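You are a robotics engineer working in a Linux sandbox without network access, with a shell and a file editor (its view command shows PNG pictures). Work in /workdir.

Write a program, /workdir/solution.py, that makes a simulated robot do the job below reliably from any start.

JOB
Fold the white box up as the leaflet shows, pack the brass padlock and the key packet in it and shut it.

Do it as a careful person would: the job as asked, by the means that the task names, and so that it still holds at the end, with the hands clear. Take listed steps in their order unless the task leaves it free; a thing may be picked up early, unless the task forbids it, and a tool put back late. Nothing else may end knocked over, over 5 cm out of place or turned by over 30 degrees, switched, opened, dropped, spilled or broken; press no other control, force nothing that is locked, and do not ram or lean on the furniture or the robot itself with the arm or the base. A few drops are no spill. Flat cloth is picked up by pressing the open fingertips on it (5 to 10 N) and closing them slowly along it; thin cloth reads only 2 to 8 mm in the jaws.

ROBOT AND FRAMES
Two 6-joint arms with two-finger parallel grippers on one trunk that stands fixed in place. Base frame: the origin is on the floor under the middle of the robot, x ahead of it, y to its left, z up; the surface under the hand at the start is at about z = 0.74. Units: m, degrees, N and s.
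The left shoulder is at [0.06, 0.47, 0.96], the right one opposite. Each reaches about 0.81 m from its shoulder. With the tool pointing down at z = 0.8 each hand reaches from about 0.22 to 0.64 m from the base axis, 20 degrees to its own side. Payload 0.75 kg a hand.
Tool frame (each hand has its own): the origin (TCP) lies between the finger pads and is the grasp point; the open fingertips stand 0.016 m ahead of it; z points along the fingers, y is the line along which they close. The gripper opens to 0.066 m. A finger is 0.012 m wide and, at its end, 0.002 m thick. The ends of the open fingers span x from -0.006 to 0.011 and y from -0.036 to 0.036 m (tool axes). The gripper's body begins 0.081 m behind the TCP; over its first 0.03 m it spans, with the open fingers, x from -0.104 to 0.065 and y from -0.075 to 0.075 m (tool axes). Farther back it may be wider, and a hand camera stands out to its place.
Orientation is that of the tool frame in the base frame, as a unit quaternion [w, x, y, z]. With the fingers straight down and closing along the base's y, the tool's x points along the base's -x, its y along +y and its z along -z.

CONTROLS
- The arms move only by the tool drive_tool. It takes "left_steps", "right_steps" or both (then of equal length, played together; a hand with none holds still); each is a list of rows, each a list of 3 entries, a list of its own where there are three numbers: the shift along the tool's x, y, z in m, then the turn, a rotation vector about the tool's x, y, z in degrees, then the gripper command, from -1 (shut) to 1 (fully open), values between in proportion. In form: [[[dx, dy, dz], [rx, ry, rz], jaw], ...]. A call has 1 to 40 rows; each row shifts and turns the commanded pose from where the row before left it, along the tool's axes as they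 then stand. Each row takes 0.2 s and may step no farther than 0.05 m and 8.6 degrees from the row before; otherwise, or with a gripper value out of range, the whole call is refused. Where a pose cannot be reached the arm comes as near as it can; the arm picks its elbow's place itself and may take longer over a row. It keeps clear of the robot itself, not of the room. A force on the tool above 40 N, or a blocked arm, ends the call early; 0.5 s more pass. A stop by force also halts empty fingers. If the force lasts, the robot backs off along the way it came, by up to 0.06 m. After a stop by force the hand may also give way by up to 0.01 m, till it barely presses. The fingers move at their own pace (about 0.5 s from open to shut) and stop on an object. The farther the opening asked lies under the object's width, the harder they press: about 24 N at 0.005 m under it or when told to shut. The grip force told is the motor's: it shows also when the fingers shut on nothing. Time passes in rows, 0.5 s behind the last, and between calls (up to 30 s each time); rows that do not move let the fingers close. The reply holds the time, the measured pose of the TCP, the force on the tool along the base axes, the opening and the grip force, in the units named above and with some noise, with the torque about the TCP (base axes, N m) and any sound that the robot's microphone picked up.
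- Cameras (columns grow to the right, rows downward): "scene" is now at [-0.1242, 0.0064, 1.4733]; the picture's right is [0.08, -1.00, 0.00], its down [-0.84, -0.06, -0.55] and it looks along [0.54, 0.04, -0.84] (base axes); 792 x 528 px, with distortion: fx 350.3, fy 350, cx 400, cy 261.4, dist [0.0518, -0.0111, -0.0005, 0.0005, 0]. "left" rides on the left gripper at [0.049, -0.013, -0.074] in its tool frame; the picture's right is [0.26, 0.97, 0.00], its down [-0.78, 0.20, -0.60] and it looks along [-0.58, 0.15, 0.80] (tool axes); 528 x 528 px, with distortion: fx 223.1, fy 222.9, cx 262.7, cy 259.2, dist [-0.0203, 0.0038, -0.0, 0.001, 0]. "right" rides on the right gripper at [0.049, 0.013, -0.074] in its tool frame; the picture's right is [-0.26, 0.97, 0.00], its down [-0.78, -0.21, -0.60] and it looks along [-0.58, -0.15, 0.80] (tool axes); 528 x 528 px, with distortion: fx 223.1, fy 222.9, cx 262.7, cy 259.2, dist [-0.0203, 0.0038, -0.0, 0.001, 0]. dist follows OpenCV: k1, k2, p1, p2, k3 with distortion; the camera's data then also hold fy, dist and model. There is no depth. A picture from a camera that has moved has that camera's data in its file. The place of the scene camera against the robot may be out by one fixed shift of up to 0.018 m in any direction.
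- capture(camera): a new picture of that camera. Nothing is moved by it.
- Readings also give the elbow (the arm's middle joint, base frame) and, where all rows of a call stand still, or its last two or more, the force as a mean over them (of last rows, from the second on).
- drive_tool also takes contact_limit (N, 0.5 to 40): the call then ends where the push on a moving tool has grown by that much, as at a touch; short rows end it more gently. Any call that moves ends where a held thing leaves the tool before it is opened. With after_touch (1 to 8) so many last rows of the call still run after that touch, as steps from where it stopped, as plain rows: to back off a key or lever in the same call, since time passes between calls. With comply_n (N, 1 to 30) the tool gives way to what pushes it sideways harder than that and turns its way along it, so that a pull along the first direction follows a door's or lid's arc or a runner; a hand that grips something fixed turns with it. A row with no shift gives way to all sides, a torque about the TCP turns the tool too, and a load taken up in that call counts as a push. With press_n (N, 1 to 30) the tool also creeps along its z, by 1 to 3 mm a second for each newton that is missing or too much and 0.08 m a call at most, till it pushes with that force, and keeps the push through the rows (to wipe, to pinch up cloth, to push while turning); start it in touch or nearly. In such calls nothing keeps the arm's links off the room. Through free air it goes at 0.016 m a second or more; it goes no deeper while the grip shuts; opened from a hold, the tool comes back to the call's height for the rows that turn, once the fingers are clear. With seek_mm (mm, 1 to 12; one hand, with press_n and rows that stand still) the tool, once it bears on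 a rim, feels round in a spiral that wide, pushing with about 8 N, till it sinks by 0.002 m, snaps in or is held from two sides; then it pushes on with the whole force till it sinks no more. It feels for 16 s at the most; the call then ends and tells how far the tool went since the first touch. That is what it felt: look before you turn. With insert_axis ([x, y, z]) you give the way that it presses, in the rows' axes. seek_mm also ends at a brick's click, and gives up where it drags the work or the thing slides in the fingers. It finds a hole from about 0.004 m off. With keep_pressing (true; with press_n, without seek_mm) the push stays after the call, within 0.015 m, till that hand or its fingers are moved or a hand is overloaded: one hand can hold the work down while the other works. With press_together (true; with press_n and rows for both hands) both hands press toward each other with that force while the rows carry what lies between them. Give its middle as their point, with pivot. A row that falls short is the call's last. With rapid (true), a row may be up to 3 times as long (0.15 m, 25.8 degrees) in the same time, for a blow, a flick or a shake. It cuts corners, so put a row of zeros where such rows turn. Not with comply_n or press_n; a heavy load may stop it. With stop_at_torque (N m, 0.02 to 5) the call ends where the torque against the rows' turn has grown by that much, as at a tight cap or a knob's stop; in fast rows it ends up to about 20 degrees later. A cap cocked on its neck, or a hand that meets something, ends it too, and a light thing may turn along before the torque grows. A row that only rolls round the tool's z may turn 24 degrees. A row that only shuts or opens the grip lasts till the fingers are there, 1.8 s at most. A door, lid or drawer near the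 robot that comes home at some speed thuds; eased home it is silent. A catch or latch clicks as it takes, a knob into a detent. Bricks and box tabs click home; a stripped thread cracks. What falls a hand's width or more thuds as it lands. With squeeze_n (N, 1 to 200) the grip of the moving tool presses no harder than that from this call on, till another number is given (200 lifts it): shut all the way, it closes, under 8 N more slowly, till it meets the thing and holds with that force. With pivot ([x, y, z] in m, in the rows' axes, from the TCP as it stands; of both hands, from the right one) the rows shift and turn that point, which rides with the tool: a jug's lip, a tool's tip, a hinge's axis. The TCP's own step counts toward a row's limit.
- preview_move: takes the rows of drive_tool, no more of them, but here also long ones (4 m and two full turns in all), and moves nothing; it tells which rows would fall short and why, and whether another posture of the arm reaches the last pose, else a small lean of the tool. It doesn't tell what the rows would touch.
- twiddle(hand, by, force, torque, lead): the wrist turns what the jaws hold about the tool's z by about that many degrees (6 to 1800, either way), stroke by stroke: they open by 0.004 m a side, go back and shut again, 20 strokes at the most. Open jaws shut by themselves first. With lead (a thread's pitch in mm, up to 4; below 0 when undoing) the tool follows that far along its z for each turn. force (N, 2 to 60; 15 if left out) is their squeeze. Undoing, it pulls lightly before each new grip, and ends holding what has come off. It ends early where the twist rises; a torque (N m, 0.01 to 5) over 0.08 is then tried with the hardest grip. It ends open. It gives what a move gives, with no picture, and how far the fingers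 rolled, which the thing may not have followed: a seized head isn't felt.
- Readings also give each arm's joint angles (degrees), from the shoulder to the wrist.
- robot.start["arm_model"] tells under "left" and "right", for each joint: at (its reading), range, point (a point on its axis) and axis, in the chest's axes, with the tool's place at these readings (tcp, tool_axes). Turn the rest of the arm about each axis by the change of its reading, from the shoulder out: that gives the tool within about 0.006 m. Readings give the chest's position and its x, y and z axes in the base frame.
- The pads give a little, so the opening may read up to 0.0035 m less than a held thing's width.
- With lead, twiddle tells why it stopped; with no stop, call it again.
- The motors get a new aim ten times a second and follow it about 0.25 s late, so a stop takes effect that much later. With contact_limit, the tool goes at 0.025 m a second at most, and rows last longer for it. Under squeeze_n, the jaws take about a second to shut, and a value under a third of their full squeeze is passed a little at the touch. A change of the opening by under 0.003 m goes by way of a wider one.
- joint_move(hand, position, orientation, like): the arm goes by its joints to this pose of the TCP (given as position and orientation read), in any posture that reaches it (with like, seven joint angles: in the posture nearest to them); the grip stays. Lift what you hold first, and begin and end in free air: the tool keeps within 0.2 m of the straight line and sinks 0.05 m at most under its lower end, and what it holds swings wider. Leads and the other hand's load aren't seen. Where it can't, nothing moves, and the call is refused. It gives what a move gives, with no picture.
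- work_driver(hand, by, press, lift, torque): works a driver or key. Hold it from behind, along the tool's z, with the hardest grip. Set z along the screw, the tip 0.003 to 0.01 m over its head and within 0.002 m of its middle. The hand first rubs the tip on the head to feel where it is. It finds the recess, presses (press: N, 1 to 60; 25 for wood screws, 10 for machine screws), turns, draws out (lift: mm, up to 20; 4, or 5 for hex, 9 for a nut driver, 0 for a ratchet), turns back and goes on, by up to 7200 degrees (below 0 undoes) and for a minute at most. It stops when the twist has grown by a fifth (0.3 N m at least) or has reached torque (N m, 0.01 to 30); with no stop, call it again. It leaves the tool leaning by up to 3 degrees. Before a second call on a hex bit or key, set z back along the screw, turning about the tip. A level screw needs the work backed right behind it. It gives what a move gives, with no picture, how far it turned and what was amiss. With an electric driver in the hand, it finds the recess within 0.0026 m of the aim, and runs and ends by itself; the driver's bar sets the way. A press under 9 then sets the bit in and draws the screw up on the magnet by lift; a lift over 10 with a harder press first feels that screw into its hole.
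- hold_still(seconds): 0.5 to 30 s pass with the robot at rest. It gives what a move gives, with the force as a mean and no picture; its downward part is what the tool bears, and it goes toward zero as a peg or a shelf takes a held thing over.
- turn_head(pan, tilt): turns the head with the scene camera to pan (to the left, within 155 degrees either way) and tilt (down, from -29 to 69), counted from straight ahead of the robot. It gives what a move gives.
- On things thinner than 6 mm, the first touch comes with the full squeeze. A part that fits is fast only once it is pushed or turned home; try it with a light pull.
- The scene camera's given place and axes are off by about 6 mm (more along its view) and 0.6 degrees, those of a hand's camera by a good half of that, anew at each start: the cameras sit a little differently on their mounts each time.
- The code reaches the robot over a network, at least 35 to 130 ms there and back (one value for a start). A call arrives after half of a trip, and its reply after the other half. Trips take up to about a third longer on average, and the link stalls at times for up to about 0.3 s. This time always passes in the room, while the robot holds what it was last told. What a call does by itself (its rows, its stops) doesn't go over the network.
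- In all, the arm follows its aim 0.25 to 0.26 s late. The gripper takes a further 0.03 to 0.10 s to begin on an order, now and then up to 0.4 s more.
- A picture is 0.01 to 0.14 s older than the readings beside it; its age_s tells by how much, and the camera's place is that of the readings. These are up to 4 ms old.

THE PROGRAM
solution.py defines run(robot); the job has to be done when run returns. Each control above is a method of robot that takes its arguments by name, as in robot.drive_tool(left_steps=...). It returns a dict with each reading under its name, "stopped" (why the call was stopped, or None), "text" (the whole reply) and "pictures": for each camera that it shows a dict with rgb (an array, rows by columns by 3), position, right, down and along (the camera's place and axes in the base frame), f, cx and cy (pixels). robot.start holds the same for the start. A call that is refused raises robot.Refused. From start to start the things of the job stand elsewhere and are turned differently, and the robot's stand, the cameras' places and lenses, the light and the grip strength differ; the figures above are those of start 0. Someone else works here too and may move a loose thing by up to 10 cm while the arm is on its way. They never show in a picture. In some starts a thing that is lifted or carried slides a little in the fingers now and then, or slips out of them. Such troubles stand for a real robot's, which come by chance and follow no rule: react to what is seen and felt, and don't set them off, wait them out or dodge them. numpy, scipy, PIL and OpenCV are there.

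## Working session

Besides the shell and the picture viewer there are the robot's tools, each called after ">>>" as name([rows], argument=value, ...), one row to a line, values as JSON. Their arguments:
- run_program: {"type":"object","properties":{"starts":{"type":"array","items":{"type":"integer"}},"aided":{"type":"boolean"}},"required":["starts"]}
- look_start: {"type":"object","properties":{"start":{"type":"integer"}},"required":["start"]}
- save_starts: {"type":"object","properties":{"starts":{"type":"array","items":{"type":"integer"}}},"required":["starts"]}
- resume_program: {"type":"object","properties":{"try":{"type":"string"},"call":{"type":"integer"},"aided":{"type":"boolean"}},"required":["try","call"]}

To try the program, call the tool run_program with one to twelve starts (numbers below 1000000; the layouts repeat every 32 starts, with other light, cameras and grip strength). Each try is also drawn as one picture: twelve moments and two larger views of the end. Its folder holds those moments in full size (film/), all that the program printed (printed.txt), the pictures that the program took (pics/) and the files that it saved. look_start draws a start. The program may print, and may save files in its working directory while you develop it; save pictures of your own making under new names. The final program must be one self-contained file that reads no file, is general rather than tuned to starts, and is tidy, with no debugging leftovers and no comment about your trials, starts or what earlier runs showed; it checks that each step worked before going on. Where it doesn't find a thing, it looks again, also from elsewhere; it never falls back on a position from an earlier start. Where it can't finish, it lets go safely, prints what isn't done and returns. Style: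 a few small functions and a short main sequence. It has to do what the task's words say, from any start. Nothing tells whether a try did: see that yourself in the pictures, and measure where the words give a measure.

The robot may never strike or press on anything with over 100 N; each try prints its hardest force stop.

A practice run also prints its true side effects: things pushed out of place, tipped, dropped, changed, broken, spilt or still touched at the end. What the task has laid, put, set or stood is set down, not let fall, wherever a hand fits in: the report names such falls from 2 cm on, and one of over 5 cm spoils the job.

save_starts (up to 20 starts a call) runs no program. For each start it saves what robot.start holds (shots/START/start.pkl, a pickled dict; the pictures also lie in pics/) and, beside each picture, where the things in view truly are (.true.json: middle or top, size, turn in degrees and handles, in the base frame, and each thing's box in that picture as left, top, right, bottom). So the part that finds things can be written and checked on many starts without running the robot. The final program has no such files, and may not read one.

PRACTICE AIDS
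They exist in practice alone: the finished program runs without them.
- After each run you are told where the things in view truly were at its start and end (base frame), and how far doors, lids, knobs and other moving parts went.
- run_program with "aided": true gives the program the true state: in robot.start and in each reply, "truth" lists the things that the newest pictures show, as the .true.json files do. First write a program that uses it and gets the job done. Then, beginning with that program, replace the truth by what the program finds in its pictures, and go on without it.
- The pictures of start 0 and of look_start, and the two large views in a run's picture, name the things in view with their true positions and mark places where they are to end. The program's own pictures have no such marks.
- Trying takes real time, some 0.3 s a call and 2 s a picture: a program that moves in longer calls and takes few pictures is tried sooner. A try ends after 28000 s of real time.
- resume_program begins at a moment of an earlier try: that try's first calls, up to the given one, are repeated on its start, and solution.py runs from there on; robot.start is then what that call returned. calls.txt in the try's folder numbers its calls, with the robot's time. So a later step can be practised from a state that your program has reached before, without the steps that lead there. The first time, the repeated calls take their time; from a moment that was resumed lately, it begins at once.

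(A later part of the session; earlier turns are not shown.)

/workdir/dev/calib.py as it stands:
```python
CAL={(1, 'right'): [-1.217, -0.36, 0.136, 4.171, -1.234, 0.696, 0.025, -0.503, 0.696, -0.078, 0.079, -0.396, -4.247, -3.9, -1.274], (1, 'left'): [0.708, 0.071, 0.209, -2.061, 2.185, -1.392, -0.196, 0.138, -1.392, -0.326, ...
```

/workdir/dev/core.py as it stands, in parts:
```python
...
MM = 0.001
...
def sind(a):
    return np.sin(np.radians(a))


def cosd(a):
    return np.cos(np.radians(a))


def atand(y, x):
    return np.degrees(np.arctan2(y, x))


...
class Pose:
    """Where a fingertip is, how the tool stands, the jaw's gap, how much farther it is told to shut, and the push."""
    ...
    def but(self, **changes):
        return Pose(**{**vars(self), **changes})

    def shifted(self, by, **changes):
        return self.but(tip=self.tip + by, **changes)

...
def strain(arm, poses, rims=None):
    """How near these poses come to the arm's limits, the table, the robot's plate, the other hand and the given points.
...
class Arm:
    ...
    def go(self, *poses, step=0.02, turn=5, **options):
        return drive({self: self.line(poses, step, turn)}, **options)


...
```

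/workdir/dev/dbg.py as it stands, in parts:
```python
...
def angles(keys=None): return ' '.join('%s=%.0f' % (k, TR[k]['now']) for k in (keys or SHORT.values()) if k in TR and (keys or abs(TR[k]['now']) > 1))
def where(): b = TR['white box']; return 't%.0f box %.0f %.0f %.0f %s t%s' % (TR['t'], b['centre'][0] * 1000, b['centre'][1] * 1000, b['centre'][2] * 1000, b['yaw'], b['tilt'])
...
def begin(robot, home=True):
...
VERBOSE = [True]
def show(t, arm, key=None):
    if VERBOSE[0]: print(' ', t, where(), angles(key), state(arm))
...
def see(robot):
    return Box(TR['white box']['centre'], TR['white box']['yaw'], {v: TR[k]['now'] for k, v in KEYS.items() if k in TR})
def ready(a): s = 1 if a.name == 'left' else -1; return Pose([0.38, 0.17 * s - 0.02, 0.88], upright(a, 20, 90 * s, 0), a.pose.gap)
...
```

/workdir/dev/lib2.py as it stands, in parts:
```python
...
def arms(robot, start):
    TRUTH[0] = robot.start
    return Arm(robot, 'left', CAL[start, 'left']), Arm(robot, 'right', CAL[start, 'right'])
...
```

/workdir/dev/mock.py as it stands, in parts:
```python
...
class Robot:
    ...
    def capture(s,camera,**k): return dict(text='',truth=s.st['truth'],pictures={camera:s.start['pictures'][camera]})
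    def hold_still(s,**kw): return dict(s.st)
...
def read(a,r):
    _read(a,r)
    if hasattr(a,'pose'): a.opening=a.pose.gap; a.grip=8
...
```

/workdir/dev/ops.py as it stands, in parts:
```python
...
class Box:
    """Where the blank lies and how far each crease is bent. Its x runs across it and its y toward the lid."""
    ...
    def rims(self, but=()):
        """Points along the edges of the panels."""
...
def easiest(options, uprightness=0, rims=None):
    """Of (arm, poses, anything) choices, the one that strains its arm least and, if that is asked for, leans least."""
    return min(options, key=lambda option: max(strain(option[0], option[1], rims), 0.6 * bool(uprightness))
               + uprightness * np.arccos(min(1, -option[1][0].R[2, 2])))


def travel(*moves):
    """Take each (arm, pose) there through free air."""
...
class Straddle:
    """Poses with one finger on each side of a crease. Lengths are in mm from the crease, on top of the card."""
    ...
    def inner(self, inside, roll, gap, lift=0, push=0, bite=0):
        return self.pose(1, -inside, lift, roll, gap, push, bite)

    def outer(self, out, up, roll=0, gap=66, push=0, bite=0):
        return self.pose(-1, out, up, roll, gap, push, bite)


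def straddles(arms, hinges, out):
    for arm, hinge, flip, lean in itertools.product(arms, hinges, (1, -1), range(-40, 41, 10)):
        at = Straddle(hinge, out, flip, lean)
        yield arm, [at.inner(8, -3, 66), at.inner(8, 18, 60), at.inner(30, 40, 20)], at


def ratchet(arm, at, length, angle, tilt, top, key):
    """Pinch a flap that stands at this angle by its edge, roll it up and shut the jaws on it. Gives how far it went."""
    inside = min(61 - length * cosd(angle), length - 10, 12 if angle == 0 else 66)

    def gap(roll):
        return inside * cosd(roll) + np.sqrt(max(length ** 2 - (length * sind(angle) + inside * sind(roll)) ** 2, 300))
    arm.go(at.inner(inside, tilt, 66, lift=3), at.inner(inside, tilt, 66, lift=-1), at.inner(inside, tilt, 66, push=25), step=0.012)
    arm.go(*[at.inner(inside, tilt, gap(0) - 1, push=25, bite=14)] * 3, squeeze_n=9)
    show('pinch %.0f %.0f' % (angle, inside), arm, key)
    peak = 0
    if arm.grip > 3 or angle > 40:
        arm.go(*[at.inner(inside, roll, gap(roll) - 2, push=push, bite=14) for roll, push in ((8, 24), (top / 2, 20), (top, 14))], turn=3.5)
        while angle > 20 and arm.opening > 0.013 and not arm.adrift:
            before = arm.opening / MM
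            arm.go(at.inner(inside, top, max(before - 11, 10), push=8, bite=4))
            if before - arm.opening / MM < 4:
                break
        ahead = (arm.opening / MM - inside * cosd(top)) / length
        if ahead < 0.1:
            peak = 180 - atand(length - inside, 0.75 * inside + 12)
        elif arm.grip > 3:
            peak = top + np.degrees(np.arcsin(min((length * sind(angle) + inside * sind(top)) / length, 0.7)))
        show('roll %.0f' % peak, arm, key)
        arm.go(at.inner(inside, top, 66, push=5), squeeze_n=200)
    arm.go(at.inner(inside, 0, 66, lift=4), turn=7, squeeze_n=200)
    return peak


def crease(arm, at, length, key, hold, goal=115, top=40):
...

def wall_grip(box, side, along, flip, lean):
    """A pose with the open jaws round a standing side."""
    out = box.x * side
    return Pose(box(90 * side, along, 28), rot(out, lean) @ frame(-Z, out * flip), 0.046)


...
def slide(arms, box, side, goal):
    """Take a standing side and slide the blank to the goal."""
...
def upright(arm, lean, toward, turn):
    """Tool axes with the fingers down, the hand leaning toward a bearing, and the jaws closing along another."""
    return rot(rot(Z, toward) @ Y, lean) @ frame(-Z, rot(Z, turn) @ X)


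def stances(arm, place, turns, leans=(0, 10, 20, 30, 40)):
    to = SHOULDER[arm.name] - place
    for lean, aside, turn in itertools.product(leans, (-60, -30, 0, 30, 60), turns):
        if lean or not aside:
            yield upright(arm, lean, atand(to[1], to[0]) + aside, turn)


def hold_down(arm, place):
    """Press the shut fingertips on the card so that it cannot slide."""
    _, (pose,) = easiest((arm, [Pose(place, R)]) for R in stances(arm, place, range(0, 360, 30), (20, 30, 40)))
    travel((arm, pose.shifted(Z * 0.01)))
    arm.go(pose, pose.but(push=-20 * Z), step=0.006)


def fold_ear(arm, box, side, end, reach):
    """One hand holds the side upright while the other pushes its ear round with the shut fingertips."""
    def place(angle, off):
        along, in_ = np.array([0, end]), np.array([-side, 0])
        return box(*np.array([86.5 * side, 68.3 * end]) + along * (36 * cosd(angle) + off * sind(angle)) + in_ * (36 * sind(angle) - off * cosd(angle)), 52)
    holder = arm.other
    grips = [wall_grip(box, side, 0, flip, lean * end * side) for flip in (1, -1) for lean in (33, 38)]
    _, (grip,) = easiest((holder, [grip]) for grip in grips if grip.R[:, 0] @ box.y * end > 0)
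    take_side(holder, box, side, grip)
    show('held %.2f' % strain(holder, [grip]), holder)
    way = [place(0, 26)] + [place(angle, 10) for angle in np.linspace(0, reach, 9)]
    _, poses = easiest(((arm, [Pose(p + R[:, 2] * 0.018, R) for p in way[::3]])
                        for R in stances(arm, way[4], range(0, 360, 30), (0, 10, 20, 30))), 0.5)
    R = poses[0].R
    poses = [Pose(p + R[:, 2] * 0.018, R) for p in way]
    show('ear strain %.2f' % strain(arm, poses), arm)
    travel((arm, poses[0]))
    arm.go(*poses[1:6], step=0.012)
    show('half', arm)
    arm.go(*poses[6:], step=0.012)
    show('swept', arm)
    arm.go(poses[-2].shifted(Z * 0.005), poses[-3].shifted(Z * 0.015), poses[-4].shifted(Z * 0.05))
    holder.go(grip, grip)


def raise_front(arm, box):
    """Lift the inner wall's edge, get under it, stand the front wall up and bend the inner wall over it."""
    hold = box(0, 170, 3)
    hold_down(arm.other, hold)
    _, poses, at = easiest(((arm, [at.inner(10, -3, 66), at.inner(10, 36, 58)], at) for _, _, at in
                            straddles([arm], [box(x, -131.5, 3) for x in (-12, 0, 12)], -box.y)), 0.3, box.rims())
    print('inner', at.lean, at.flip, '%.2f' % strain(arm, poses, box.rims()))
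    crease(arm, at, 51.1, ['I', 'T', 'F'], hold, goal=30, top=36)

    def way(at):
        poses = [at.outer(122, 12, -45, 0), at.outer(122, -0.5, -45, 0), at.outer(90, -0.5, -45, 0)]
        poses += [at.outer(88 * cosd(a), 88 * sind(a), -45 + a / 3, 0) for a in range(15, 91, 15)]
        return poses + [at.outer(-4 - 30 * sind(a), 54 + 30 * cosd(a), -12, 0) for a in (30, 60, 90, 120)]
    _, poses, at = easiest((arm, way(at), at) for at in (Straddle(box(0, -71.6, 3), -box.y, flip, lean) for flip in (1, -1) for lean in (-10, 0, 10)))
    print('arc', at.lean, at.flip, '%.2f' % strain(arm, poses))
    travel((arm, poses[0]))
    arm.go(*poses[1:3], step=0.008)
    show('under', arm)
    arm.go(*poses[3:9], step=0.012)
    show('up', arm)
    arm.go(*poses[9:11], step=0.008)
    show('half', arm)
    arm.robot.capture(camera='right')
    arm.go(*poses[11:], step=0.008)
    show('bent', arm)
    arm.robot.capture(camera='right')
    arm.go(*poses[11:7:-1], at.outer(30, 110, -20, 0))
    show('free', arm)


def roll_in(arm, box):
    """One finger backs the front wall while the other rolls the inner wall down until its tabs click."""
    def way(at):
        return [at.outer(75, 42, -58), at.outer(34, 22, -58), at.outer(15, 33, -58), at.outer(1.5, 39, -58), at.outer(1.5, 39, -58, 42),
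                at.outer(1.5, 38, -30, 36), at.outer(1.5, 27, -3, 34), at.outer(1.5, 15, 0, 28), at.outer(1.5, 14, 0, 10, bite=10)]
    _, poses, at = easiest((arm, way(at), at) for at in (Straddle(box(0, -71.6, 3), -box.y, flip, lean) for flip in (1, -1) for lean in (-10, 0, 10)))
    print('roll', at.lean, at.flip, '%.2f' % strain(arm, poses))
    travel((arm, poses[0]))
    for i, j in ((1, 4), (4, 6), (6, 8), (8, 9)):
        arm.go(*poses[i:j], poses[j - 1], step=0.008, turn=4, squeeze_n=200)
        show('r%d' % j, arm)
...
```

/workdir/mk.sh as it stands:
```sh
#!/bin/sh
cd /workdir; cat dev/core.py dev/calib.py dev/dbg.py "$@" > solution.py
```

```bash
cd /workdir; head -40 runs/040_start1/calls.txt | tr '\n' ';'; head -3 runs/040_start1/printed.txt
cat > dev/f7.py <<'EOF'
def main(robot):
    robot, L, R = begin(robot)
    VERBOSE[0] = False
    box = see(robot)
    hold_down(L, box(0, -160, 3))
    arm, poses, at = easiest(straddles([R], [box(86.5, y, 3) for y in (0, 45)], box.x), 0.3)
    crease(arm, at, 53, ['R'], box(0, -160, 3), goal=110)
    VERBOSE[0] = True
    show('creased', R)
    box = see(robot)
    def place(a, r=44, off=2):
        return box(86.5 + r * cosd(a) + off * sind(a), 0, 1.5 + r * sind(a) - off * cosd(a))
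    _, (p,) = easiest(((R, [Pose(place(150), Rr)]) for Rr in stances(R, place(150), (0, 180), (0, 10, 20))), 0.5)
    travel((R, p.but(tip=place(60, 40, 20))))
    R.go(*[p.but(tip=place(a, 38)) for a in (70, 85, 100)], *[p.but(tip=place(a)) for a in (115, 130, 140)], step=0.01)
    show('140', R)
    for push in (5, 10, 15, 20, 25):
        R.go(p.but(tip=place(160), push=-push * Z), p.but(tip=place(160), push=-push * Z))
        show('push %d' % push, R)
    robot.capture(camera='left')
    R.go(*[p.but(tip=place(a)) for a in (140, 120, 100, 80)], p.but(tip=place(60, 50, 20)))
    show('off', R)
    R.go(*[p.but(tip=place(a, 38)) for a in (70, 85, 100)], *[p.but(tip=place(a)) for a in (115, 130, 140)], step=0.01)
    R.go(p.but(tip=place(160), push=-25 * Z), p.but(tip=place(160), push=-25 * Z))
    show('again', R)
    robot.hold_still(seconds=25)
    show('held', R)
    R.go(*[p.but(tip=place(a)) for a in (140, 120, 100, 80)], p.but(tip=place(60, 50, 20)))
    show('off', R)
    robot.hold_still(seconds=10)
    show('later', R)
EOF
./mk.sh dev/ops.py dev/f7.py; python3 dev/mock.py 1
```

```text
1 1.6 s joint_move;2 3.6 s joint_move;3 3.6 s capture;4 6.1 s drive_tool;5 7.9 s drive_tool;6 11.0 s drive_tool;7 13.0 s drive_tool;8 14.2 s drive_tool;9 17.6 s drive_tool;10 18.6 s drive_tool;11 20.4 s drive_tool;12 22.4 s drive_tool;13 23.6 s drive_tool;14 27.1 s drive_tool;15 28.6 s drive_tool;16 30.4 s drive_tool;17 32.5 s drive_tool;18 33.6 s drive_tool;19 36.9 s drive_tool;20 37.6 s drive_tool;21 38.4 s drive_tool;22 39.9 s drive_tool;23 41.5 s drive_tool;24 43.3 s drive_tool;25 45.5 s drive_tool;26 47.2 s drive_tool;27 51.0 s drive_tool;28 52.2 s drive_tool;29 52.9 s drive_tool;30 53.8 s drive_tool;31 55.6 s drive_tool;32 57.2 s drive_tool;33 58.5 s drive_tool;34 59.4 s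 joint_move;35 60.4 s drive_tool;36 61.2 s drive_tool;37 62.1 s joint_move;38 63.5 s drive_tool;39 64.7 s drive_tool;40 66.1 s drive_tool;  ! 53.8 stopped in row 2 (right hand): the force on the tool passed its limit at 40 N (the readings are from after the stop); the commanded pose is now the measured one
t60 box 426 -63 742 174.0 t0 R=74
t146 box 381 -31 742 176.0 t0 R=73 L=70 lf=-1 lb=-1
ok rows 197
left [-46. -13.  88.   2.  25.   3.] [-16.  42. 122.   2.  68.  18.]
right [ 16. -10.  70.  -4.  32.  -1.] [ 62.  56. 119.  32.  81. 149.]
```

>>> run_program(starts=[1], aided=true)

```text
start 1: the program ran to its end; ended at 100 s after 39 calls; force stops 1, the hardest at 40 N; side effects: pk box inner is still touched; picture: runs/041_start1/film.png
truly, at the start (base frame, m): white box middle [0.422, -0.065, 0.741], turned 173.0 degrees; brass padlock middle [0.492, 0.198, 0.748], turned 16.0 degrees; white box inside top [0.422, -0.066, 0.743], turned 173.0 degrees; key packet middle [0.41, 0.216, 0.748], turned 3.0 degrees; white box right side middle [0.31, -0.051, 0.741], turned to -0.0 degrees (shut 90.0, open 0.0); white box inner wall middle [0.441, 0.092, 0.741], turned to -0.0 degrees (shut 90.0, open 0.0); white box right back ear middle [0.298, -0.148, 0.741], turned to 0.0 degrees (shut 90.0, open 0.0); white box right front ear middle [0.322, 0.046, 0.741], turned to -0.0 degrees (shut 90.0, open 0.0); white box back wall middle [0.41, -0.162, 0.741], turned to -0.0 degrees (shut 90.0, open 0.0); white box wall top middle [0.438, 0.063, 0.741], turned to -0.0 degrees (shut 90.0, open 0.0); white box front wall middle [0.434, 0.033, 0.741], turned to -0.0 degrees (shut 90.0, open 0.0); white box right lid wing middle [0.298, -0.245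, 0.741], turned to 0.0 degrees (shut 90.0, open 0.0); white box left side middle [0.535, -0.078, 0.741], turned to -0.0 degrees (shut 90.0, open 0.0); white box lid middle [0.399, -0.254, 0.741], turned to 0.0 degrees (shut 90.0, open 0.0); white box left back ear middle [0.523, -0.175, 0.741], turned to 0.0 degrees (shut 90.0, open 0.0); white box left front ear middle [0.546, 0.019, 0.741], turned to -0.0 degrees (shut 90.0, open 0.0)
truly, at the end (base frame, m): white box middle [0.428, -0.063, 0.742], turned 174.0 degrees; brass padlock middle [0.492, 0.198, 0.748], turned 16.0 degrees; white box inside top [0.427, -0.065, 0.743], turned 174.0 degrees; key packet middle [0.41, 0.216, 0.748], turned 3.0 degrees; white box inner wall middle [0.443, 0.093, 0.741], turned to 0.1 degrees (shut 90.0, open 0.0); white box wall top middle [0.44, 0.064, 0.742], turned to -0.1 degrees (shut 90.0, open 0.0); white box right side middle [0.339, -0.055, 0.768], turned to 85.5 degrees (shut 90.0, open 0.0); white box front wall middle [0.437, 0.034, 0.742], turned to 0.0 degrees (shut 90.0, open 0.0); white box right front ear middle [0.342, 0.042, 0.767], turned to -14.5 degrees (shut 90.0, open 0.0); white box right back ear middle [0.323, -0.15, 0.767], turned to -14.6 degrees (shut 90.0, open 0.0); white box left front ear middle [0.55, 0.023, 0.742], turned to 0.0 degrees (shut 90.0, open 0.0); white box back wall middle [0.418, -0.161, 0.741], turned to 0.0 degrees (shut 90.0, open 0.0); white box left side middle [0.54, -0.075, 0.742], turned to 0.0 degrees (shut 90.0, open 0.0); white box right lid wing middle [0.307, -0.247, 0.742], turned to 0.0 degrees (shut 90.0, open 0.0); white box lid middle [0.409, -0.254, 0.741], turned to -0.0 degrees (shut 90.0, open 0.0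); white box left back ear middle [0.53, -0.172, 0.742], turned to 0.1 degrees (shut 90.0, open 0.0)
truly, parts that move: white box right side turns from 90 (shut) to 0 (open) degrees: -0 at the start, -0 to 150.8 on the way, 85.5 at the end; white box inner wall turns from 90 (shut) to 0 (open) degrees: -0 at the start, -0 to 0.5 on the way, 0.1 at the end; white box right back ear turns from 90 (shut) to 0 (open) degrees: 0 at the start, -33.8 to 0.1 on the way, -14.6 at the end; white box right front ear turns from 90 (shut) to 0 (open) degrees: -0 at the start, -33.5 to -0 on the way, -14.5 at the end; white box back wall turns from 90 (shut) to 0 (open) degrees: -0 at the start, -0 to 0.1 on the way, 0 at the end; white box wall top turns from 90 (shut) to 0 (open) degrees: -0 at the start, -0.4 to -0 on the way, -0.1 at the end; white box front wall turns from 90 (shut) to 0 (open) degrees: -0 at the start, -0.1 to -0 on the way, 0 at the end; white box right lid wing turns from 90 (shut) to 0 (open) degrees: 0 at the start, 0 to 0 on the way, 0 at the end
  creased t46 box 423 -64 742 173.0 t0 R=59 r e[-1 -2  1] r[0 0 0] F[-1  0 -7] g65.8/0
  140 t50 box 423 -64 741 173.0 t0 R=131 r e[-7  4  2] r[0 0 1] F[-12 -12   4] g0.2/17
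  push 5 t51 box 424 -64 741 173.0 t0 R=141 rf=-5 rb=-5 r e[-11   6   8] r[0 0 1] F[-15 -14  21] g0.2/16
  push 10 t52 box 424 -64 741 173.0 t0 R=144 rf=-14 rb=-14 r e[-10   5   7] r[0 0 1] F[-10  -9  23] g0.2/17
  push 15 t53 box 424 -64 741 173.0 t0 R=147 rf=-21 rb=-21 r e[-9  5  5] r[0 0 1] F[-6 -4 25] g0.2/17
  push 20 t54 box 424 -64 741 173.0 t0 R=149 rf=-28 rb=-28 r e[-8  5  4] r[0 0 1] F[-11 -11  27] g0.2/16
  push 25 t55 box 424 -64 741 173.0 t0 R=151 rf=-33 rb=-33 r e[-7  5  3] r[0 0 1] F[-2  1 29] g0.2/16
  off t58 box 424 -64 742 174.0 t0 R=85 rf=-15 rb=-15 r e[0 1 0] r[0 0 0] F[ 7 14 -5] g0.2/16
  ! 62.4 stopped in row 6 (right hand): the force on the tool passed its limit at 40 N (the readings are from after the stop); the commanded pose is now the measured one
  again t62 box 424 -64 741 174.0 t0 R=147 rf=-25 rb=-25 r e[0 0 0] r[0 0 0] F[-4 -4  4] g0.2/16
  held t88 box 424 -63 741 173.0 t0 R=145 rf=-23 rb=-24 r e[0 0 0] r[0 0 0] F[-4 -4  4] g0.2/16
  off t90 box 428 -63 742 174.0 t0 R=86 rf=-14 rb=-15 r e[ 4  3 11] r[ 1 -1  0] F[ 8 13 -4] g0.2/17
  later t100 box 428 -63 742 174.0 t0 R=86 rf=-14 rb=-15 r e[ 4  3 11] r[ 1 -1  0] F[ 8 13 -4] g0.2/17
```

```bash
cd /workdir
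python3 - <<'EOF'
s=open('dev/ops.py').read()
s=s[:s.index('def raise_front')]
s=s.replace('''def wall_grip(''','''def press_over(arm, hinge, out, length, start, end, force):
    """Push a standing flap over with the shut fingertips and press it down, so that it springs back to upright."""
    def pose(R, angle, off=2, push=0):
        along, normal = out * cosd(angle) + Z * sind(angle), out * sind(angle) - Z * cosd(angle)
        return Pose(hinge + (along * (length - 9) + normal * off) * MM, R, push=-normal * push)
    turn = atand(out[1], out[0])
    _, _, R = easiest(((arm, [pose(R, start, 16), pose(R, end)], R) for R in stances(arm, hinge, (turn, turn + 180), (0, 10, 20, 30))), 0.5)
    travel((arm, pose(R, start, 18)))
    arm.go(*[pose(R, a, push=a / 18) for a in np.linspace(start, end - 20, 6)], step=0.012)
    show('over', arm)
    for push in np.linspace(10, force, 3):
        if not arm.go(pose(R, end).but(push=-Z * push), pose(R, end).but(push=-Z * push)) or arm.force[2] > 29:
            break
        show('press', arm)
    arm.go(*[pose(R, a) for a in (end - 20, end - 45, end - 70)], pose(R, end - 80, 12).shifted(Z * 0.03))


def wall_grip(''')
s=s.replace("way = [place(0, 26)] + [place(angle, 10) for angle in np.linspace(0, reach, 9)]","way = [place(-15, 22)] + [place(angle, 10) for angle in np.linspace(-15, reach, 9)]")
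s=s.replace('''def hold_down(arm, place):''','''def hold_down(arm, place, rims=None):''').replace("(20, 30, 40)))\n    travel((arm, pose.shifted(Z * 0.01)))","(20, 30, 40)))\n    travel((arm, pose.shifted(Z * 0.01)))")
s=s.replace("    inside = min(61 - length * cosd(angle), length - 10, 12 if angle == 0 else 66)\n","    inside = inside or min(61 - length * cosd(angle), length - 10, 12 if angle == 0 else 66)\n").replace("def ratchet(arm, at, length, angle, tilt, top, key):","def ratchet(arm, at, length, angle, tilt, top, key, inside=None):")
s+='''def raise_front(arm, box):
    """Pinch the inner wall's edge up, slide a finger under it and lift the front wall."""
    _, poses, at = easiest(((arm, [at.inner(4, -3, 66), at.inner(4, 36, 58)], at) for _, _, at in
                            straddles([arm], [box(x, -131.5, 3) for x in (-12, 0, 12)], -box.y)), 0.3, box.rims())
    print('inner', at.lean, at.flip, '%.2f' % strain(arm, poses, box.rims()))
    travel((arm, at.inner(4, -2.8, 66, lift=12)))
    ratchet(arm, at, 51.1, 0, -2.8, 38, ['I', 'T', 'F'], 4)
    show('pinched', arm)

    def way(at):
        return [at.outer(122, 20, -56), at.outer(122, -1, -56), at.outer(100, -1, -56), at.outer(75, 8, -56)] + [
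            at.outer(62 * cosd(a), 62 * sind(a), -56) for a in range(25, 90, 15)]
    _, poses, at = easiest((arm, way(at), at) for at in (Straddle(box(0, -71.6, 3), -box.y, flip, lean) for flip in (1, -1) for lean in (-10, 0, 10)))
    print('arc', at.lean, at.flip, '%.2f' % strain(arm, poses))
    travel((arm, poses[0]))
    arm.go(*poses[1:3], step=0.008)
    show('under', arm)
    arm.go(*poses[3:5], step=0.012)
    show('up', arm)
    arm.go(*poses[5:], step=0.012)
    show('upright', arm)
    arm.go(*poses[-2:-5:-1], at.outer(115, 22, -56))
    show('free', arm)


def roll_in(arm, box):
    """One finger stands the front wall up and rolls the inner wall over, while the other backs it, until the tabs click."""
    def way(at):
        poses = [at.inner(-105, -50, 60, lift=58), at.inner(-80, -50, 60, lift=58)]
        poses += [at.inner(-90 * cosd(a), -50, 60, lift=90 * sind(a)) for a in (45, 60, 75, 90)]
        poses += [at.inner(16, -48, 56, lift=87), at.inner(30, -46, 52, lift=76)]
        return poses + [at.outer(1.5, *row) for row in ((35, -32, 45), (35, -9, 37), (32, 0, 32), (26, 0, 26), (21, 0, 19), (18, 0, 10))]
    _, poses, at = easiest((arm, way(at), at) for at in (Straddle(box(0, -71.6, 3), -box.y, flip, lean) for flip in (1, -1) for lean in (-10, 0, 10)))
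    print('roll', at.lean, at.flip, '%.2f' % strain(arm, poses))
    travel((arm, poses[0]))
    for i, j, push in ((1, 6, 3), (6, 8, 7), (8, 9, 6), (9, 10, 6), (10, 11, 6), (11, 12, 6), (12, 13, 6), (13, 14, 6)):
        arm.go(*[p.but(push=box.y * push - Z * 6 * (j > 7), bite=0.003 * (j > 9) + 0.006 * (j > 13)) for p in poses[i:j] + [poses[j - 1]]], step=0.008, turn=4, squeeze_n=200)
        show('r%d' % j, arm)
    arm.robot.capture(camera='scene')
    arm.go(at.outer(8, 18, 0, 26), at.outer(8, 18, 0, 26), at.outer(8, 80, 0, 26))
    show('free', arm)
'''
open('dev/ops.py','w').write(s)
EOF
cat > dev/f8.py <<'EOF'

def side_up(robot, arms, side):
    box = see(robot)
    hold_down(arms[0], box(0, -160, 3))
    arm, poses, at = easiest(straddles(arms[1:], [box(86.5 * side, y, 3) for y in (0, 45)], box.x * side), 0.3)
    crease(arm, at, 53, ['R' if side > 0 else 'L'], box(0, -160, 3), goal=100)
    if arms[0].adrift: hold_down(arms[0], box(0, -160, 3))
    box = see(robot)
    VERBOSE[0] = True
    press_over(arm, box(86.5 * side, 0, 1.5), box.x * side, 53, 55, 158, 24)
    VERBOSE[0] = False
    travel((arms[0], arms[0].pose.shifted(Z * 0.08, push=(0, 0, 0))))
    print(where(), angles())
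def main(robot):
    robot, L, R = begin(robot)
    VERBOSE[0] = False
    side_up(robot, [L, R], 1)
    slide([R], see(robot), 1, Box([0.39, -0.05], 180))
    side_up(robot, [L, R], -1)
    slide([R], see(robot), 1, Box([0.39, -0.05], 180))
    for side in (1, -1):
        for arm, end in ((R, 1), (L, -1)):
            travel((L, ready(L)), (R, ready(R)))
            fold_ear(arm, see(robot), side, end, 160)
    travel((L, ready(L)), (R, ready(R)))
    robot.capture(camera='left')
    print(where(), angles())
    VERBOSE[0] = True
    hold_down(R, see(robot)(0, 95, 3))
    raise_front(L, see(robot))
    roll_in(L, see(robot))
    travel((L, ready(L)), (R, ready(R)))
    robot.capture(camera='left'); robot.capture(camera='right')
EOF
./mk.sh dev/ops.py dev/f8.py; python3 dev/mock.py 1 v | grep -vE "^  (pinch|roll|done)" | cut -c1-60 | tail -32
```

```text
  over t0 box 422 -65 741 173.0 t0  r e[18 -9  3] r[ 0 -1 -1
  press t0 box 422 -65 741 173.0 t0  r e[ 1 -1 -4] r[0 0 0] 
  press t0 box 422 -65 741 173.0 t0  r e[ -3  -4 -13] r[-1  
  press t0 box 422 -65 741 173.0 t0  r e[ -6  -7 -21] r[-2  
t0 box 422 -65 741 173.0 t0 
  over t0 box 390 -50 740 180 t0  r e[-15  10   9] r[0 0 1] 
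  press t0 box 390 -50 740 180 t0  r e[ -6  -6 -11] r[-1  1 
  press t0 box 390 -50 740 180 t0  r e[-12 -13 -22] r[-3  2 
  press t0 box 390 -50 740 180 t0  r e[-17 -19 -33] r[-4  4 
t0 box 390 -50 740 180 t0 
t0 box 390 -50 740 180 t0 R=70 L=70 rf=75 lf=75 rb=75 lb=75
inner -20 1 0.71
arc 0 1 0.31
  under t0 box 390 -50 740 180 t0 R=70 L=70 rf=75 lf=75 rb=7
  up t0 box 390 -50 740 180 t0 R=70 L=70 rf=75 lf=75 rb=75 l
  upright t0 box 390 -50 740 180 t0 R=70 L=70 rf=75 lf=75 rb
  free t0 box 390 -50 740 180 t0 R=70 L=70 rf=75 lf=75 rb=75
roll -10 -1 0.75
  r6 t0 box 390 -50 740 180 t0 R=70 L=70 rf=75 lf=75 rb=75 l
  r8 t0 box 390 -50 740 180 t0 R=70 L=70 rf=75 lf=75 rb=75 l
  r9 t0 box 390 -50 740 180 t0 R=70 L=70 rf=75 lf=75 rb=75 l
  r10 t0 box 390 -50 740 180 t0 R=70 L=70 rf=75 lf=75 rb=75 
  r11 t0 box 390 -50 740 180 t0 R=70 L=70 rf=75 lf=75 rb=75 
  r12 t0 box 390 -50 740 180 t0 R=70 L=70 rf=75 lf=75 rb=75 
  r13 t0 box 390 -50 740 180 t0 R=70 L=70 rf=75 lf=75 rb=75 
  r14 t0 box 390 -50 740 180 t0 R=70 L=70 rf=75 lf=75 rb=75 
  free t0 box 390 -50 740 180 t0 R=70 L=70 rf=75 lf=75 rb=75
ok rows 920
left [ -65.  -13.   48. -109.   16. -143.] [-16.  61. 124.  
right [ 16. -10.  41. -80.  17. -57.] [ 62.  63. 131.  79.  
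```

>>> run_program(starts=[1,23], aided=true)

```text
start 1: the program ran to its end; ended at 284 s after 146 calls; force stops 0; side effects: none; picture: runs/042_start1/film.png
truly, at the start (base frame, m): white box middle [0.422, -0.065, 0.741], turned 173.0 degrees; brass padlock middle [0.492, 0.198, 0.748], turned 16.0 degrees; white box inside top [0.422, -0.066, 0.743], turned 173.0 degrees; key packet middle [0.41, 0.216, 0.748], turned 3.0 degrees; white box right side middle [0.31, -0.051, 0.741], turned to -0.0 degrees (shut 90.0, open 0.0); white box inner wall middle [0.441, 0.092, 0.741], turned to -0.0 degrees (shut 90.0, open 0.0); white box right back ear middle [0.298, -0.148, 0.741], turned to 0.0 degrees (shut 90.0, open 0.0); white box right front ear middle [0.322, 0.046, 0.741], turned to -0.0 degrees (shut 90.0, open 0.0); white box back wall middle [0.41, -0.162, 0.741], turned to -0.0 degrees (shut 90.0, open 0.0); white box wall top middle [0.438, 0.063, 0.741], turned to -0.0 degrees (shut 90.0, open 0.0); white box front wall middle [0.434, 0.033, 0.741], turned to -0.0 degrees (shut 90.0, open 0.0); white box right lid wing middle [0.298, -0.245, 0.741], turned to 0.0 degrees (shut 90.0, open 0.0); white box left side middle [0.535, -0.078, 0.741], turned to -0.0 degrees (shut 90.0, open 0.0); white box lid middle [0.399, -0.254, 0.741], turned to 0.0 degrees (shut 90.0, open 0.0); white box left back ear middle [0.523, -0.175, 0.741], turned to 0.0 degrees (shut 90.0, open 0.0); white box left front ear middle [0.546, 0.019, 0.741], turned to -0.0 degrees (shut 90.0, open 0.0)
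truly, at the end (base frame, m): white box middle [0.39, -0.054, 0.742], turned -180.0 degrees; brass padlock middle [0.492, 0.198, 0.748], turned 16.0 degrees; white box inside top [0.39, -0.056, 0.743], turned -180.0 degrees; key packet middle [0.415, 0.193, 0.748], turned 3.0 degrees; white box right back ear middle [0.33, -0.127, 0.77], turned to 80.8 degrees (shut 90.0, open 0.0); white box left back ear middle [0.451, -0.129, 0.771], turned to 77.1 degrees (shut 90.0, open 0.0); white box back wall middle [0.39, -0.152, 0.741], turned to 0.0 degrees (shut 90.0, open 0.0); white box lid middle [0.39, -0.245, 0.742], turned to 0.0 degrees (shut 90.0, open 0.0); white box inner wall middle [0.389, 0.104, 0.742], turned to 0.3 degrees (shut 90.0, open 0.0); white box wall top middle [0.389, 0.074, 0.742], turned to -0.2 degrees (shut 90.0, open 0.0); white box right lid wing middle [0.289, -0.249, 0.742], turned to 0.3 degrees (shut 90.0, open 0.0); white box front wall middle [0.389, 0.044, 0.742], turned to -0.0 degrees (shut 90.0, open 0.0); white box right front ear middle [0.329, 0.018, 0.77], turned to 81.3 degrees (shut 90.0, open 0.0); white box left front ear middle [0.45, 0.02, 0.771], turned to 78.7 degrees (shut 90.0, open 0.0); white box left lid wing middle [0.492, -0.248, 0.742], turned to 0.1 degrees (shut 90.0, open 0.0); white box right side middle [0.301, -0.055, 0.768], turned to 84.9 degrees (shut 90.0, open 0.0)
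truly, parts that move: white box right side turns from 90 (shut) to 0 (open) degrees: -0 at the start, -0 to 151.1 on the way, 84.9 at the end; white box inner wall turns from 90 (shut) to 0 (open) degrees: -0 at the start, -0 to 0.4 on the way, 0.3 at the end; white box right back ear turns from 90 (shut) to 0 (open) degrees: 0 at the start, -33.9 to 157.4 on the way, 80.8 at the end; white box right front ear turns from 90 (shut) to 0 (open) degrees: -0 at the start, -33.6 to 160.8 on the way, 81.3 at the end; white box back wall turns from 90 (shut) to 0 (open) degrees: -0 at the start, -0.7 to 0.3 on the way, 0 at the end; white box wall top turns from 90 (shut) to 0 (open) degrees: -0 at the start, -0.4 to -0 on the way, -0.2 at the end; white box front wall turns from 90 (shut) to 0 (open) degrees: -0 at the start, -0.1 to 0.4 on the way, -0 at the end; white box right lid wing turns from 90 (shut) to 0 (open) degrees: 0 at the start, 0 to 0.3 on the way, 0.3 at the end
 381 -50 741 177.0 t0 R=84 L=138 rf=-15 lf=-2 rb=-15 lb=-2 r e[-3  1  3] r[0 0 0] F[14 11  0] g0.0/17
  press t144 box 381 -50 741 177.0 t0 R=84 L=141 rf=-15 lf=-8 rb=-15 lb=-8 r e[14 -6  5] r[ 1 -1 -1] F[11  6 12] g0.0/17
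  press t146 box 381 -50 741 177.0 t0 R=84 L=144 rf=-15 lf=-14 rb=-15 lb=-14 r e[13 -6  3] r[ 1 -1 -1] F[ 7  4 16] g0.0/17
  press t147 box 381 -50 741 177.0 t0 R=84 L=146 rf=-15 lf=-21 rb=-15 lb=-21 r e[12 -8  2] r[ 0 -1 -1] F[12  9 21] g0.0/16
t151 box 379 -47 742 177.0 t0 R=84 L=82 rf=-15 lf=-7 rb=-15 lb=-7
t230 box 391 -53 742 -180.0 t0 R=85 L=83 rf=81 lf=79 rb=81 lb=77
inner -30 -1 0.67
  pinch 0 4 t240 box 391 -53 741 -180.0 t0 I=0 T=-0 F=-0 l e[-2  1 -1] r[1 0 0] F[-4  7 27] g58.6/7
  roll 0 t244 box 391 -53 741 -180.0 t0 I=0 T=-0 F=-0 l e[1 8 1] r[-2  0  2] F[-3  7 14] g37.3/0
  pinched t247 box 391 -53 741 -180.0 t0 R=85 L=83 rf=81 lf=79 rb=81 lb=77 l e[1 0 1] r[0 0 1] F[  7 -11  -7] g65.7/0
arc 0 1 0.31
  under t253 box 391 -53 741 -180.0 t0 R=85 L=83 rf=81 lf=79 rb=81 lb=77 l e[7 3 6] r[0 0 1] F[-7  8 13] g64.5/0
  up t255 box 391 -53 741 -180.0 t0 R=85 L=83 rf=81 lf=79 rb=81 lb=77 l e[ 0  1 -1] r[0 0 0] F[ 0  0 -8] g65.8/0
  upright t257 box 391 -53 741 -180.0 t0 R=85 L=83 rf=81 lf=79 rb=81 lb=77 l e[0 2 0] r[0 0 0] F[-7  8  5] g65.8/0
  free t259 box 391 -53 741 -180.0 t0 R=85 L=83 rf=81 lf=79 rb=81 lb=77 l e[-1  1  1] r[ 0 -1  0] F[  7  -5 -10] g65.8/0
roll -10 -1 0.78
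  r6 t268 box 391 -53 741 -180.0 t0 R=85 L=83 rf=81 lf=79 rb=81 lb=77 l e[-6 -4  1] r[0 0 0] F[-6  5  4] g59.7/0
  r8 t270 box 391 -53 741 -180.0 t0 R=85 L=83 rf=81 lf=79 rb=81 lb=77 l e[-17  -6  -6] r[ 1  0 -2] F[-7  7  3] g51.5/0
  r9 t272 box 391 -53 741 -180.0 t0 R=85 L=83 rf=81 lf=79 rb=81 lb=77 l e[-16  -6  -5] r[ 1  1 -1] F[-9  9  4] g45.0/0
  r10 t274 box 391 -53 741 -180.0 t0 R=85 L=83 rf=81 lf=79 rb=81 lb=77 l e[-14 -10  -4] r[ 0  1 -1] F[-8 13  2] g34.4/0
  r11 t276 box 391 -53 741 -180.0 t0 R=85 L=83 rf=81 lf=79 rb=81 lb=77 l e[-15 -10  -3] r[ 0  1 -1] F[-10  16   2] g29.0/0
  r12 t277 box 391 -53 741 -180.0 t0 R=85 L=83 rf=81 lf=79 rb=81 lb=77 l e[-15 -12  -5] r[ 0  0 -1] F[ 2 -6  2] g22.9/0
  r13 t278 box 391 -53 741 -180.0 t0 R=85 L=83 rf=81 lf=79 rb=81 lb=77 l e[-14 -12  -4] r[ 0  0 -1] F[  7 -15  -3] g15.8/0
  r14 t279 box 391 -53 741 -180.0 t0 R=85 L=83 rf=81 lf=79 rb=81 lb=77 l e[-15 -16  -5] r[-1  0 -1] F[ 11 -18  -6] g0.1/16
  free t281 box 391 -53 741 -180.0 t0 R=85 L=83 rf=81 lf=79 rb=81 lb=77 l e[-2  2 -1] r[0 0 0] F[ 1 -1 -7] g26.0/0

start 23: the program ran to its end; ended at 282 s after 139 calls; force stops 1, the hardest at 40 N; side effects: none; picture: runs/042_start23/film.png
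truly, at the start (base frame, m): white box middle [0.424, -0.049, 0.741], turned -173.0 degrees; brass padlock middle [0.382, 0.335, 0.748], turned -17.0 degrees; white box inside top [0.424, -0.051, 0.743], turned -173.0 degrees; key packet middle [0.422, 0.204, 0.748], turned -35.0 degrees; white box right side middle [0.312, -0.062, 0.741], turned to -0.0 degrees (shut 90.0, open 0.0); white box right front ear middle [0.3, 0.034, 0.741], turned to -0.0 degrees (shut 90.0, open 0.0); white box right back ear middle [0.323, -0.159, 0.741], turned to 0.0 degrees (shut 90.0, open 0.0); white box front wall middle [0.413, 0.048, 0.741], turned to -0.0 degrees (shut 90.0, open 0.0); white box back wall middle [0.436, -0.147, 0.741], turned to -0.0 degrees (shut 90.0, open 0.0); white box wall top middle [0.409, 0.078, 0.741], turned to -0.0 degrees (shut 90.0, open 0.0); white box inner wall middle [0.406, 0.107, 0.741], turned to -0.0 degrees (shut 90.0, open 0.0); white box left side middle [0.536, -0.036, 0.741], turned to -0.0 degrees (shut 90.0, open 0.0); white box right lid wing middle [0.345, -0.254, 0.741], turned to 0.0 degrees (shut 90.0, open 0.0); white box left front ear middle [0.525, 0.061, 0.741], turned to -0.0 degrees (shut 90.0, open 0.0); white box lid middle [0.446, -0.239, 0.741], turned to -0.0 degrees (shut 90.0, open 0.0); white box left back ear middle [0.548, -0.133, 0.741], turned to 0.0 degrees (shut 90.0, open 0.0)
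truly, at the end (base frame, m): white box middle [0.393, -0.051, 0.741], turned 179.0 degrees; brass padlock middle [0.382, 0.335, 0.748], turned -17.0 degrees; white box inside top [0.393, -0.053, 0.743], turned 179.0 degrees; key packet middle [0.424, 0.172, 0.748], turned -34.0 degrees; white box right back ear middle [0.328, -0.12, 0.774], turned to 87.7 degrees (shut 90.0, open 0.0); white box left back ear middle [0.453, -0.128, 0.771], turned to 75.8 degrees (shut 90.0, open 0.0); white box inner wall middle [0.395, 0.106, 0.744], turned to 5.3 degrees (shut 90.0, open 0.0); white box back wall middle [0.392, -0.15, 0.741], turned to -0.0 degrees (shut 90.0, open 0.0); white box lid middle [0.391, -0.243, 0.742], turned to 0.0 degrees (shut 90.0, open 0.0); white box wall top middle [0.395, 0.077, 0.742], turned to -0.5 degrees (shut 90.0, open 0.0); white box right front ear middle [0.33, 0.019, 0.774], turned to 86.9 degrees (shut 90.0, open 0.0); white box front wall middle [0.395, 0.047, 0.742], turned to 0.0 degrees (shut 90.0, open 0.0); white box right lid wing middle [0.289, -0.244, 0.742], turned to 0.3 degrees (shut 90.0, open 0.0); white box left front ear middle [0.455, 0.021, 0.771], turned to 79.9 degrees (shut 90.0, open 0.0); white box left lid wing middle [0.493, -0.247, 0.742], turned to 0.1 degrees (shut 90.0, open 0.0); white box lid flap middle [0.389, -0.331, 0.742], turned to 0.1 degrees (shut 90.0, open 0.0)
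truly, parts that move: white box right side turns from 90 (shut) to 0 (open) degrees: -0 at the start, -0 to 142.6 on the way, 76.1 at the end; white box right front ear turns from 90 (shut) to 0 (open) degrees: -0 at the start, -12.4 to 170.9 on the way, 86.9 at the end; white box right back ear turns from 90 (shut) to 0 (open) degrees: 0 at the start, -12.5 to 172 on the way, 87.7 at the end; white box front wall turns from 90 (shut) to 0 (open) degrees: -0 at the start, -0.1 to 0.5 on the way, 0 at the end; white box back wall turns from 90 (shut) to 0 (open) degrees: -0 at the start, -0.9 to 0.1 on the way, -0 at the end; white box wall top turns from 90 (shut) to 0 (open) degrees: -0 at the start, -1.2 to -0 on the way, -0.5 at the end; white box inner wall turns from 90 (shut) to 0 (open) degrees: -0 at the start, -0 to 5.3 on the way, 5.3 at the end; white box left side turns from 90 (shut) to 0 (open) degrees: -0 at the start, -0 to 147.2 on the way, 83.3 at the end

  press t131 box 380 -47 741 177.0 t0 R=76 L=141 lf=-8 lb=-8 r e[12 -2  7] r[ 1 -1 -1] F[ 9  8 13] g0.0/16
  press t133 box 380 -47 741 177.0 t0 R=76 L=144 lf=-16 lb=-16 r e[11 -2  5] r[ 1 -1 -1] F[ 9  7 18] g0.0/16
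  press t134 box 380 -47 741 177.0 t0 R=76 L=147 lf=-22 lb=-23 r e[10 -3  3] r[ 1 -1 -1] F[11  8 20] g0.0/15
t138 box 379 -44 742 178.0 t0 R=76 L=83 lf=-8 lb=-8
t220 box 392 -49 742 179.0 t0 R=76 L=84 rf=87 lf=80 rb=88 lb=76
inner -20 1 0.70
  pinch 0 4 t231 box 392 -49 741 179.0 t0 I=0 T=-0 F=-0 l e[-2  2  0] r[0 0 1] F[-5  7 27] g53.1/5
  ! 234.7 stopped in row 14 (left hand): the held thing left the tool; the commanded pose is now the measured one
  roll 0 t235 box 392 -49 741 179.0 t0 I=5 T=-1 F=0 l e[0 0 0] r[0 0 0] F[  8 -16  -1] g37.9/0
  pinched t238 box 393 -51 741 179.0 t0 R=76 L=83 rf=87 lf=80 rb=88 lb=76 I=5 l e[ 5 -4 15] r[-2 -1  1] F[  7 -10  -6] g65.8/0
arc 0 1 0.31
  under t248 box 393 -51 742 179.0 t0 R=76 L=83 rf=87 lf=80 rb=88 lb=76 I=5 l e[10  4  9] r[ 0 -1  1] F[-6  8 15] g63.9/0
  up t250 box 393 -51 741 179.0 t0 R=76 L=83 rf=87 lf=80 rb=88 lb=76 I=5 l e[-1  1  0] r[0 0 0] F[ 0  1 -8] g65.8/0
  upright t252 box 393 -51 741 179.0 t0 R=76 L=83 rf=87 lf=80 rb=88 lb=76 I=5 l e[0 0 2] r[0 0 0] F[-7  7  4] g65.8/0
  free t254 box 393 -51 741 179.0 t0 R=76 L=83 rf=87 lf=80 rb=88 lb=76 I=5 l e[-1 -1  2] r[0 0 0] F[ 7 -5 -8] g65.8/0
roll -10 -1 0.78
  r6 t262 box 393 -51 741 179.0 t0 R=76 L=83 rf=87 lf=80 rb=88 lb=76 I=5 l e[-6 -5  3] r[ 0  0 -1] F[-8  8  4] g59.8/0
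  r8 t265 box 393 -51 741 179.0 t0 R=76 L=83 rf=87 lf=80 rb=88 lb=76 I=5 l e[-16  -9  -5] r[ 1  0 -1] F[-6  6  5] g52.0/0
  r9 t267 box 393 -51 741 179.0 t0 R=76 L=83 rf=87 lf=80 rb=88 lb=76 I=5 l e[-15  -8  -3] r[ 0  1 -1] F[-9 10  4] g44.7/0
  r10 t269 box 393 -51 741 179.0 t0 R=76 L=83 rf=87 lf=80 rb=88 lb=76 I=5 l e[-15 -12  -3] r[ 0  1 -1] F[0 0 2] g34.0/0
  r11 t271 box 393 -51 741 179.0 t0 R=76 L=83 rf=87 lf=80 rb=88 lb=76 I=5 l e[-16 -12  -4] r[-1  1 -1] F[-12  16   2] g29.0/0
  r12 t272 box 393 -51 741 179.0 t0 R=76 L=83 rf=87 lf=80 rb=88 lb=76 I=5 l e[-15 -15   0] r[-1  0 -1] F[-1  0  4] g22.9/0
  r13 t273 box 393 -51 741 179.0 t0 R=76 L=83 rf=87 lf=80 rb=88 lb=76 I=5 l e[-15 -13  -5] r[-1  0 -1] F[  7 -10  -6] g15.9/0
  r14 t274 box 393 -51 741 179.0 t0 R=76 L=83 rf=87 lf=80 rb=88 lb=76 I=5 l e[-16 -17  -4] r[-1  0 -1] F[ 11 -19  -6] g0.0/18
  free t276 box 393 -51 741 179.0 t0 R=76 L=83 rf=87 lf=80 rb=88 lb=76 I=5 l e[-1  0  0] r[0 0 0] F[ 2 -2 -7] g26.0/0
```

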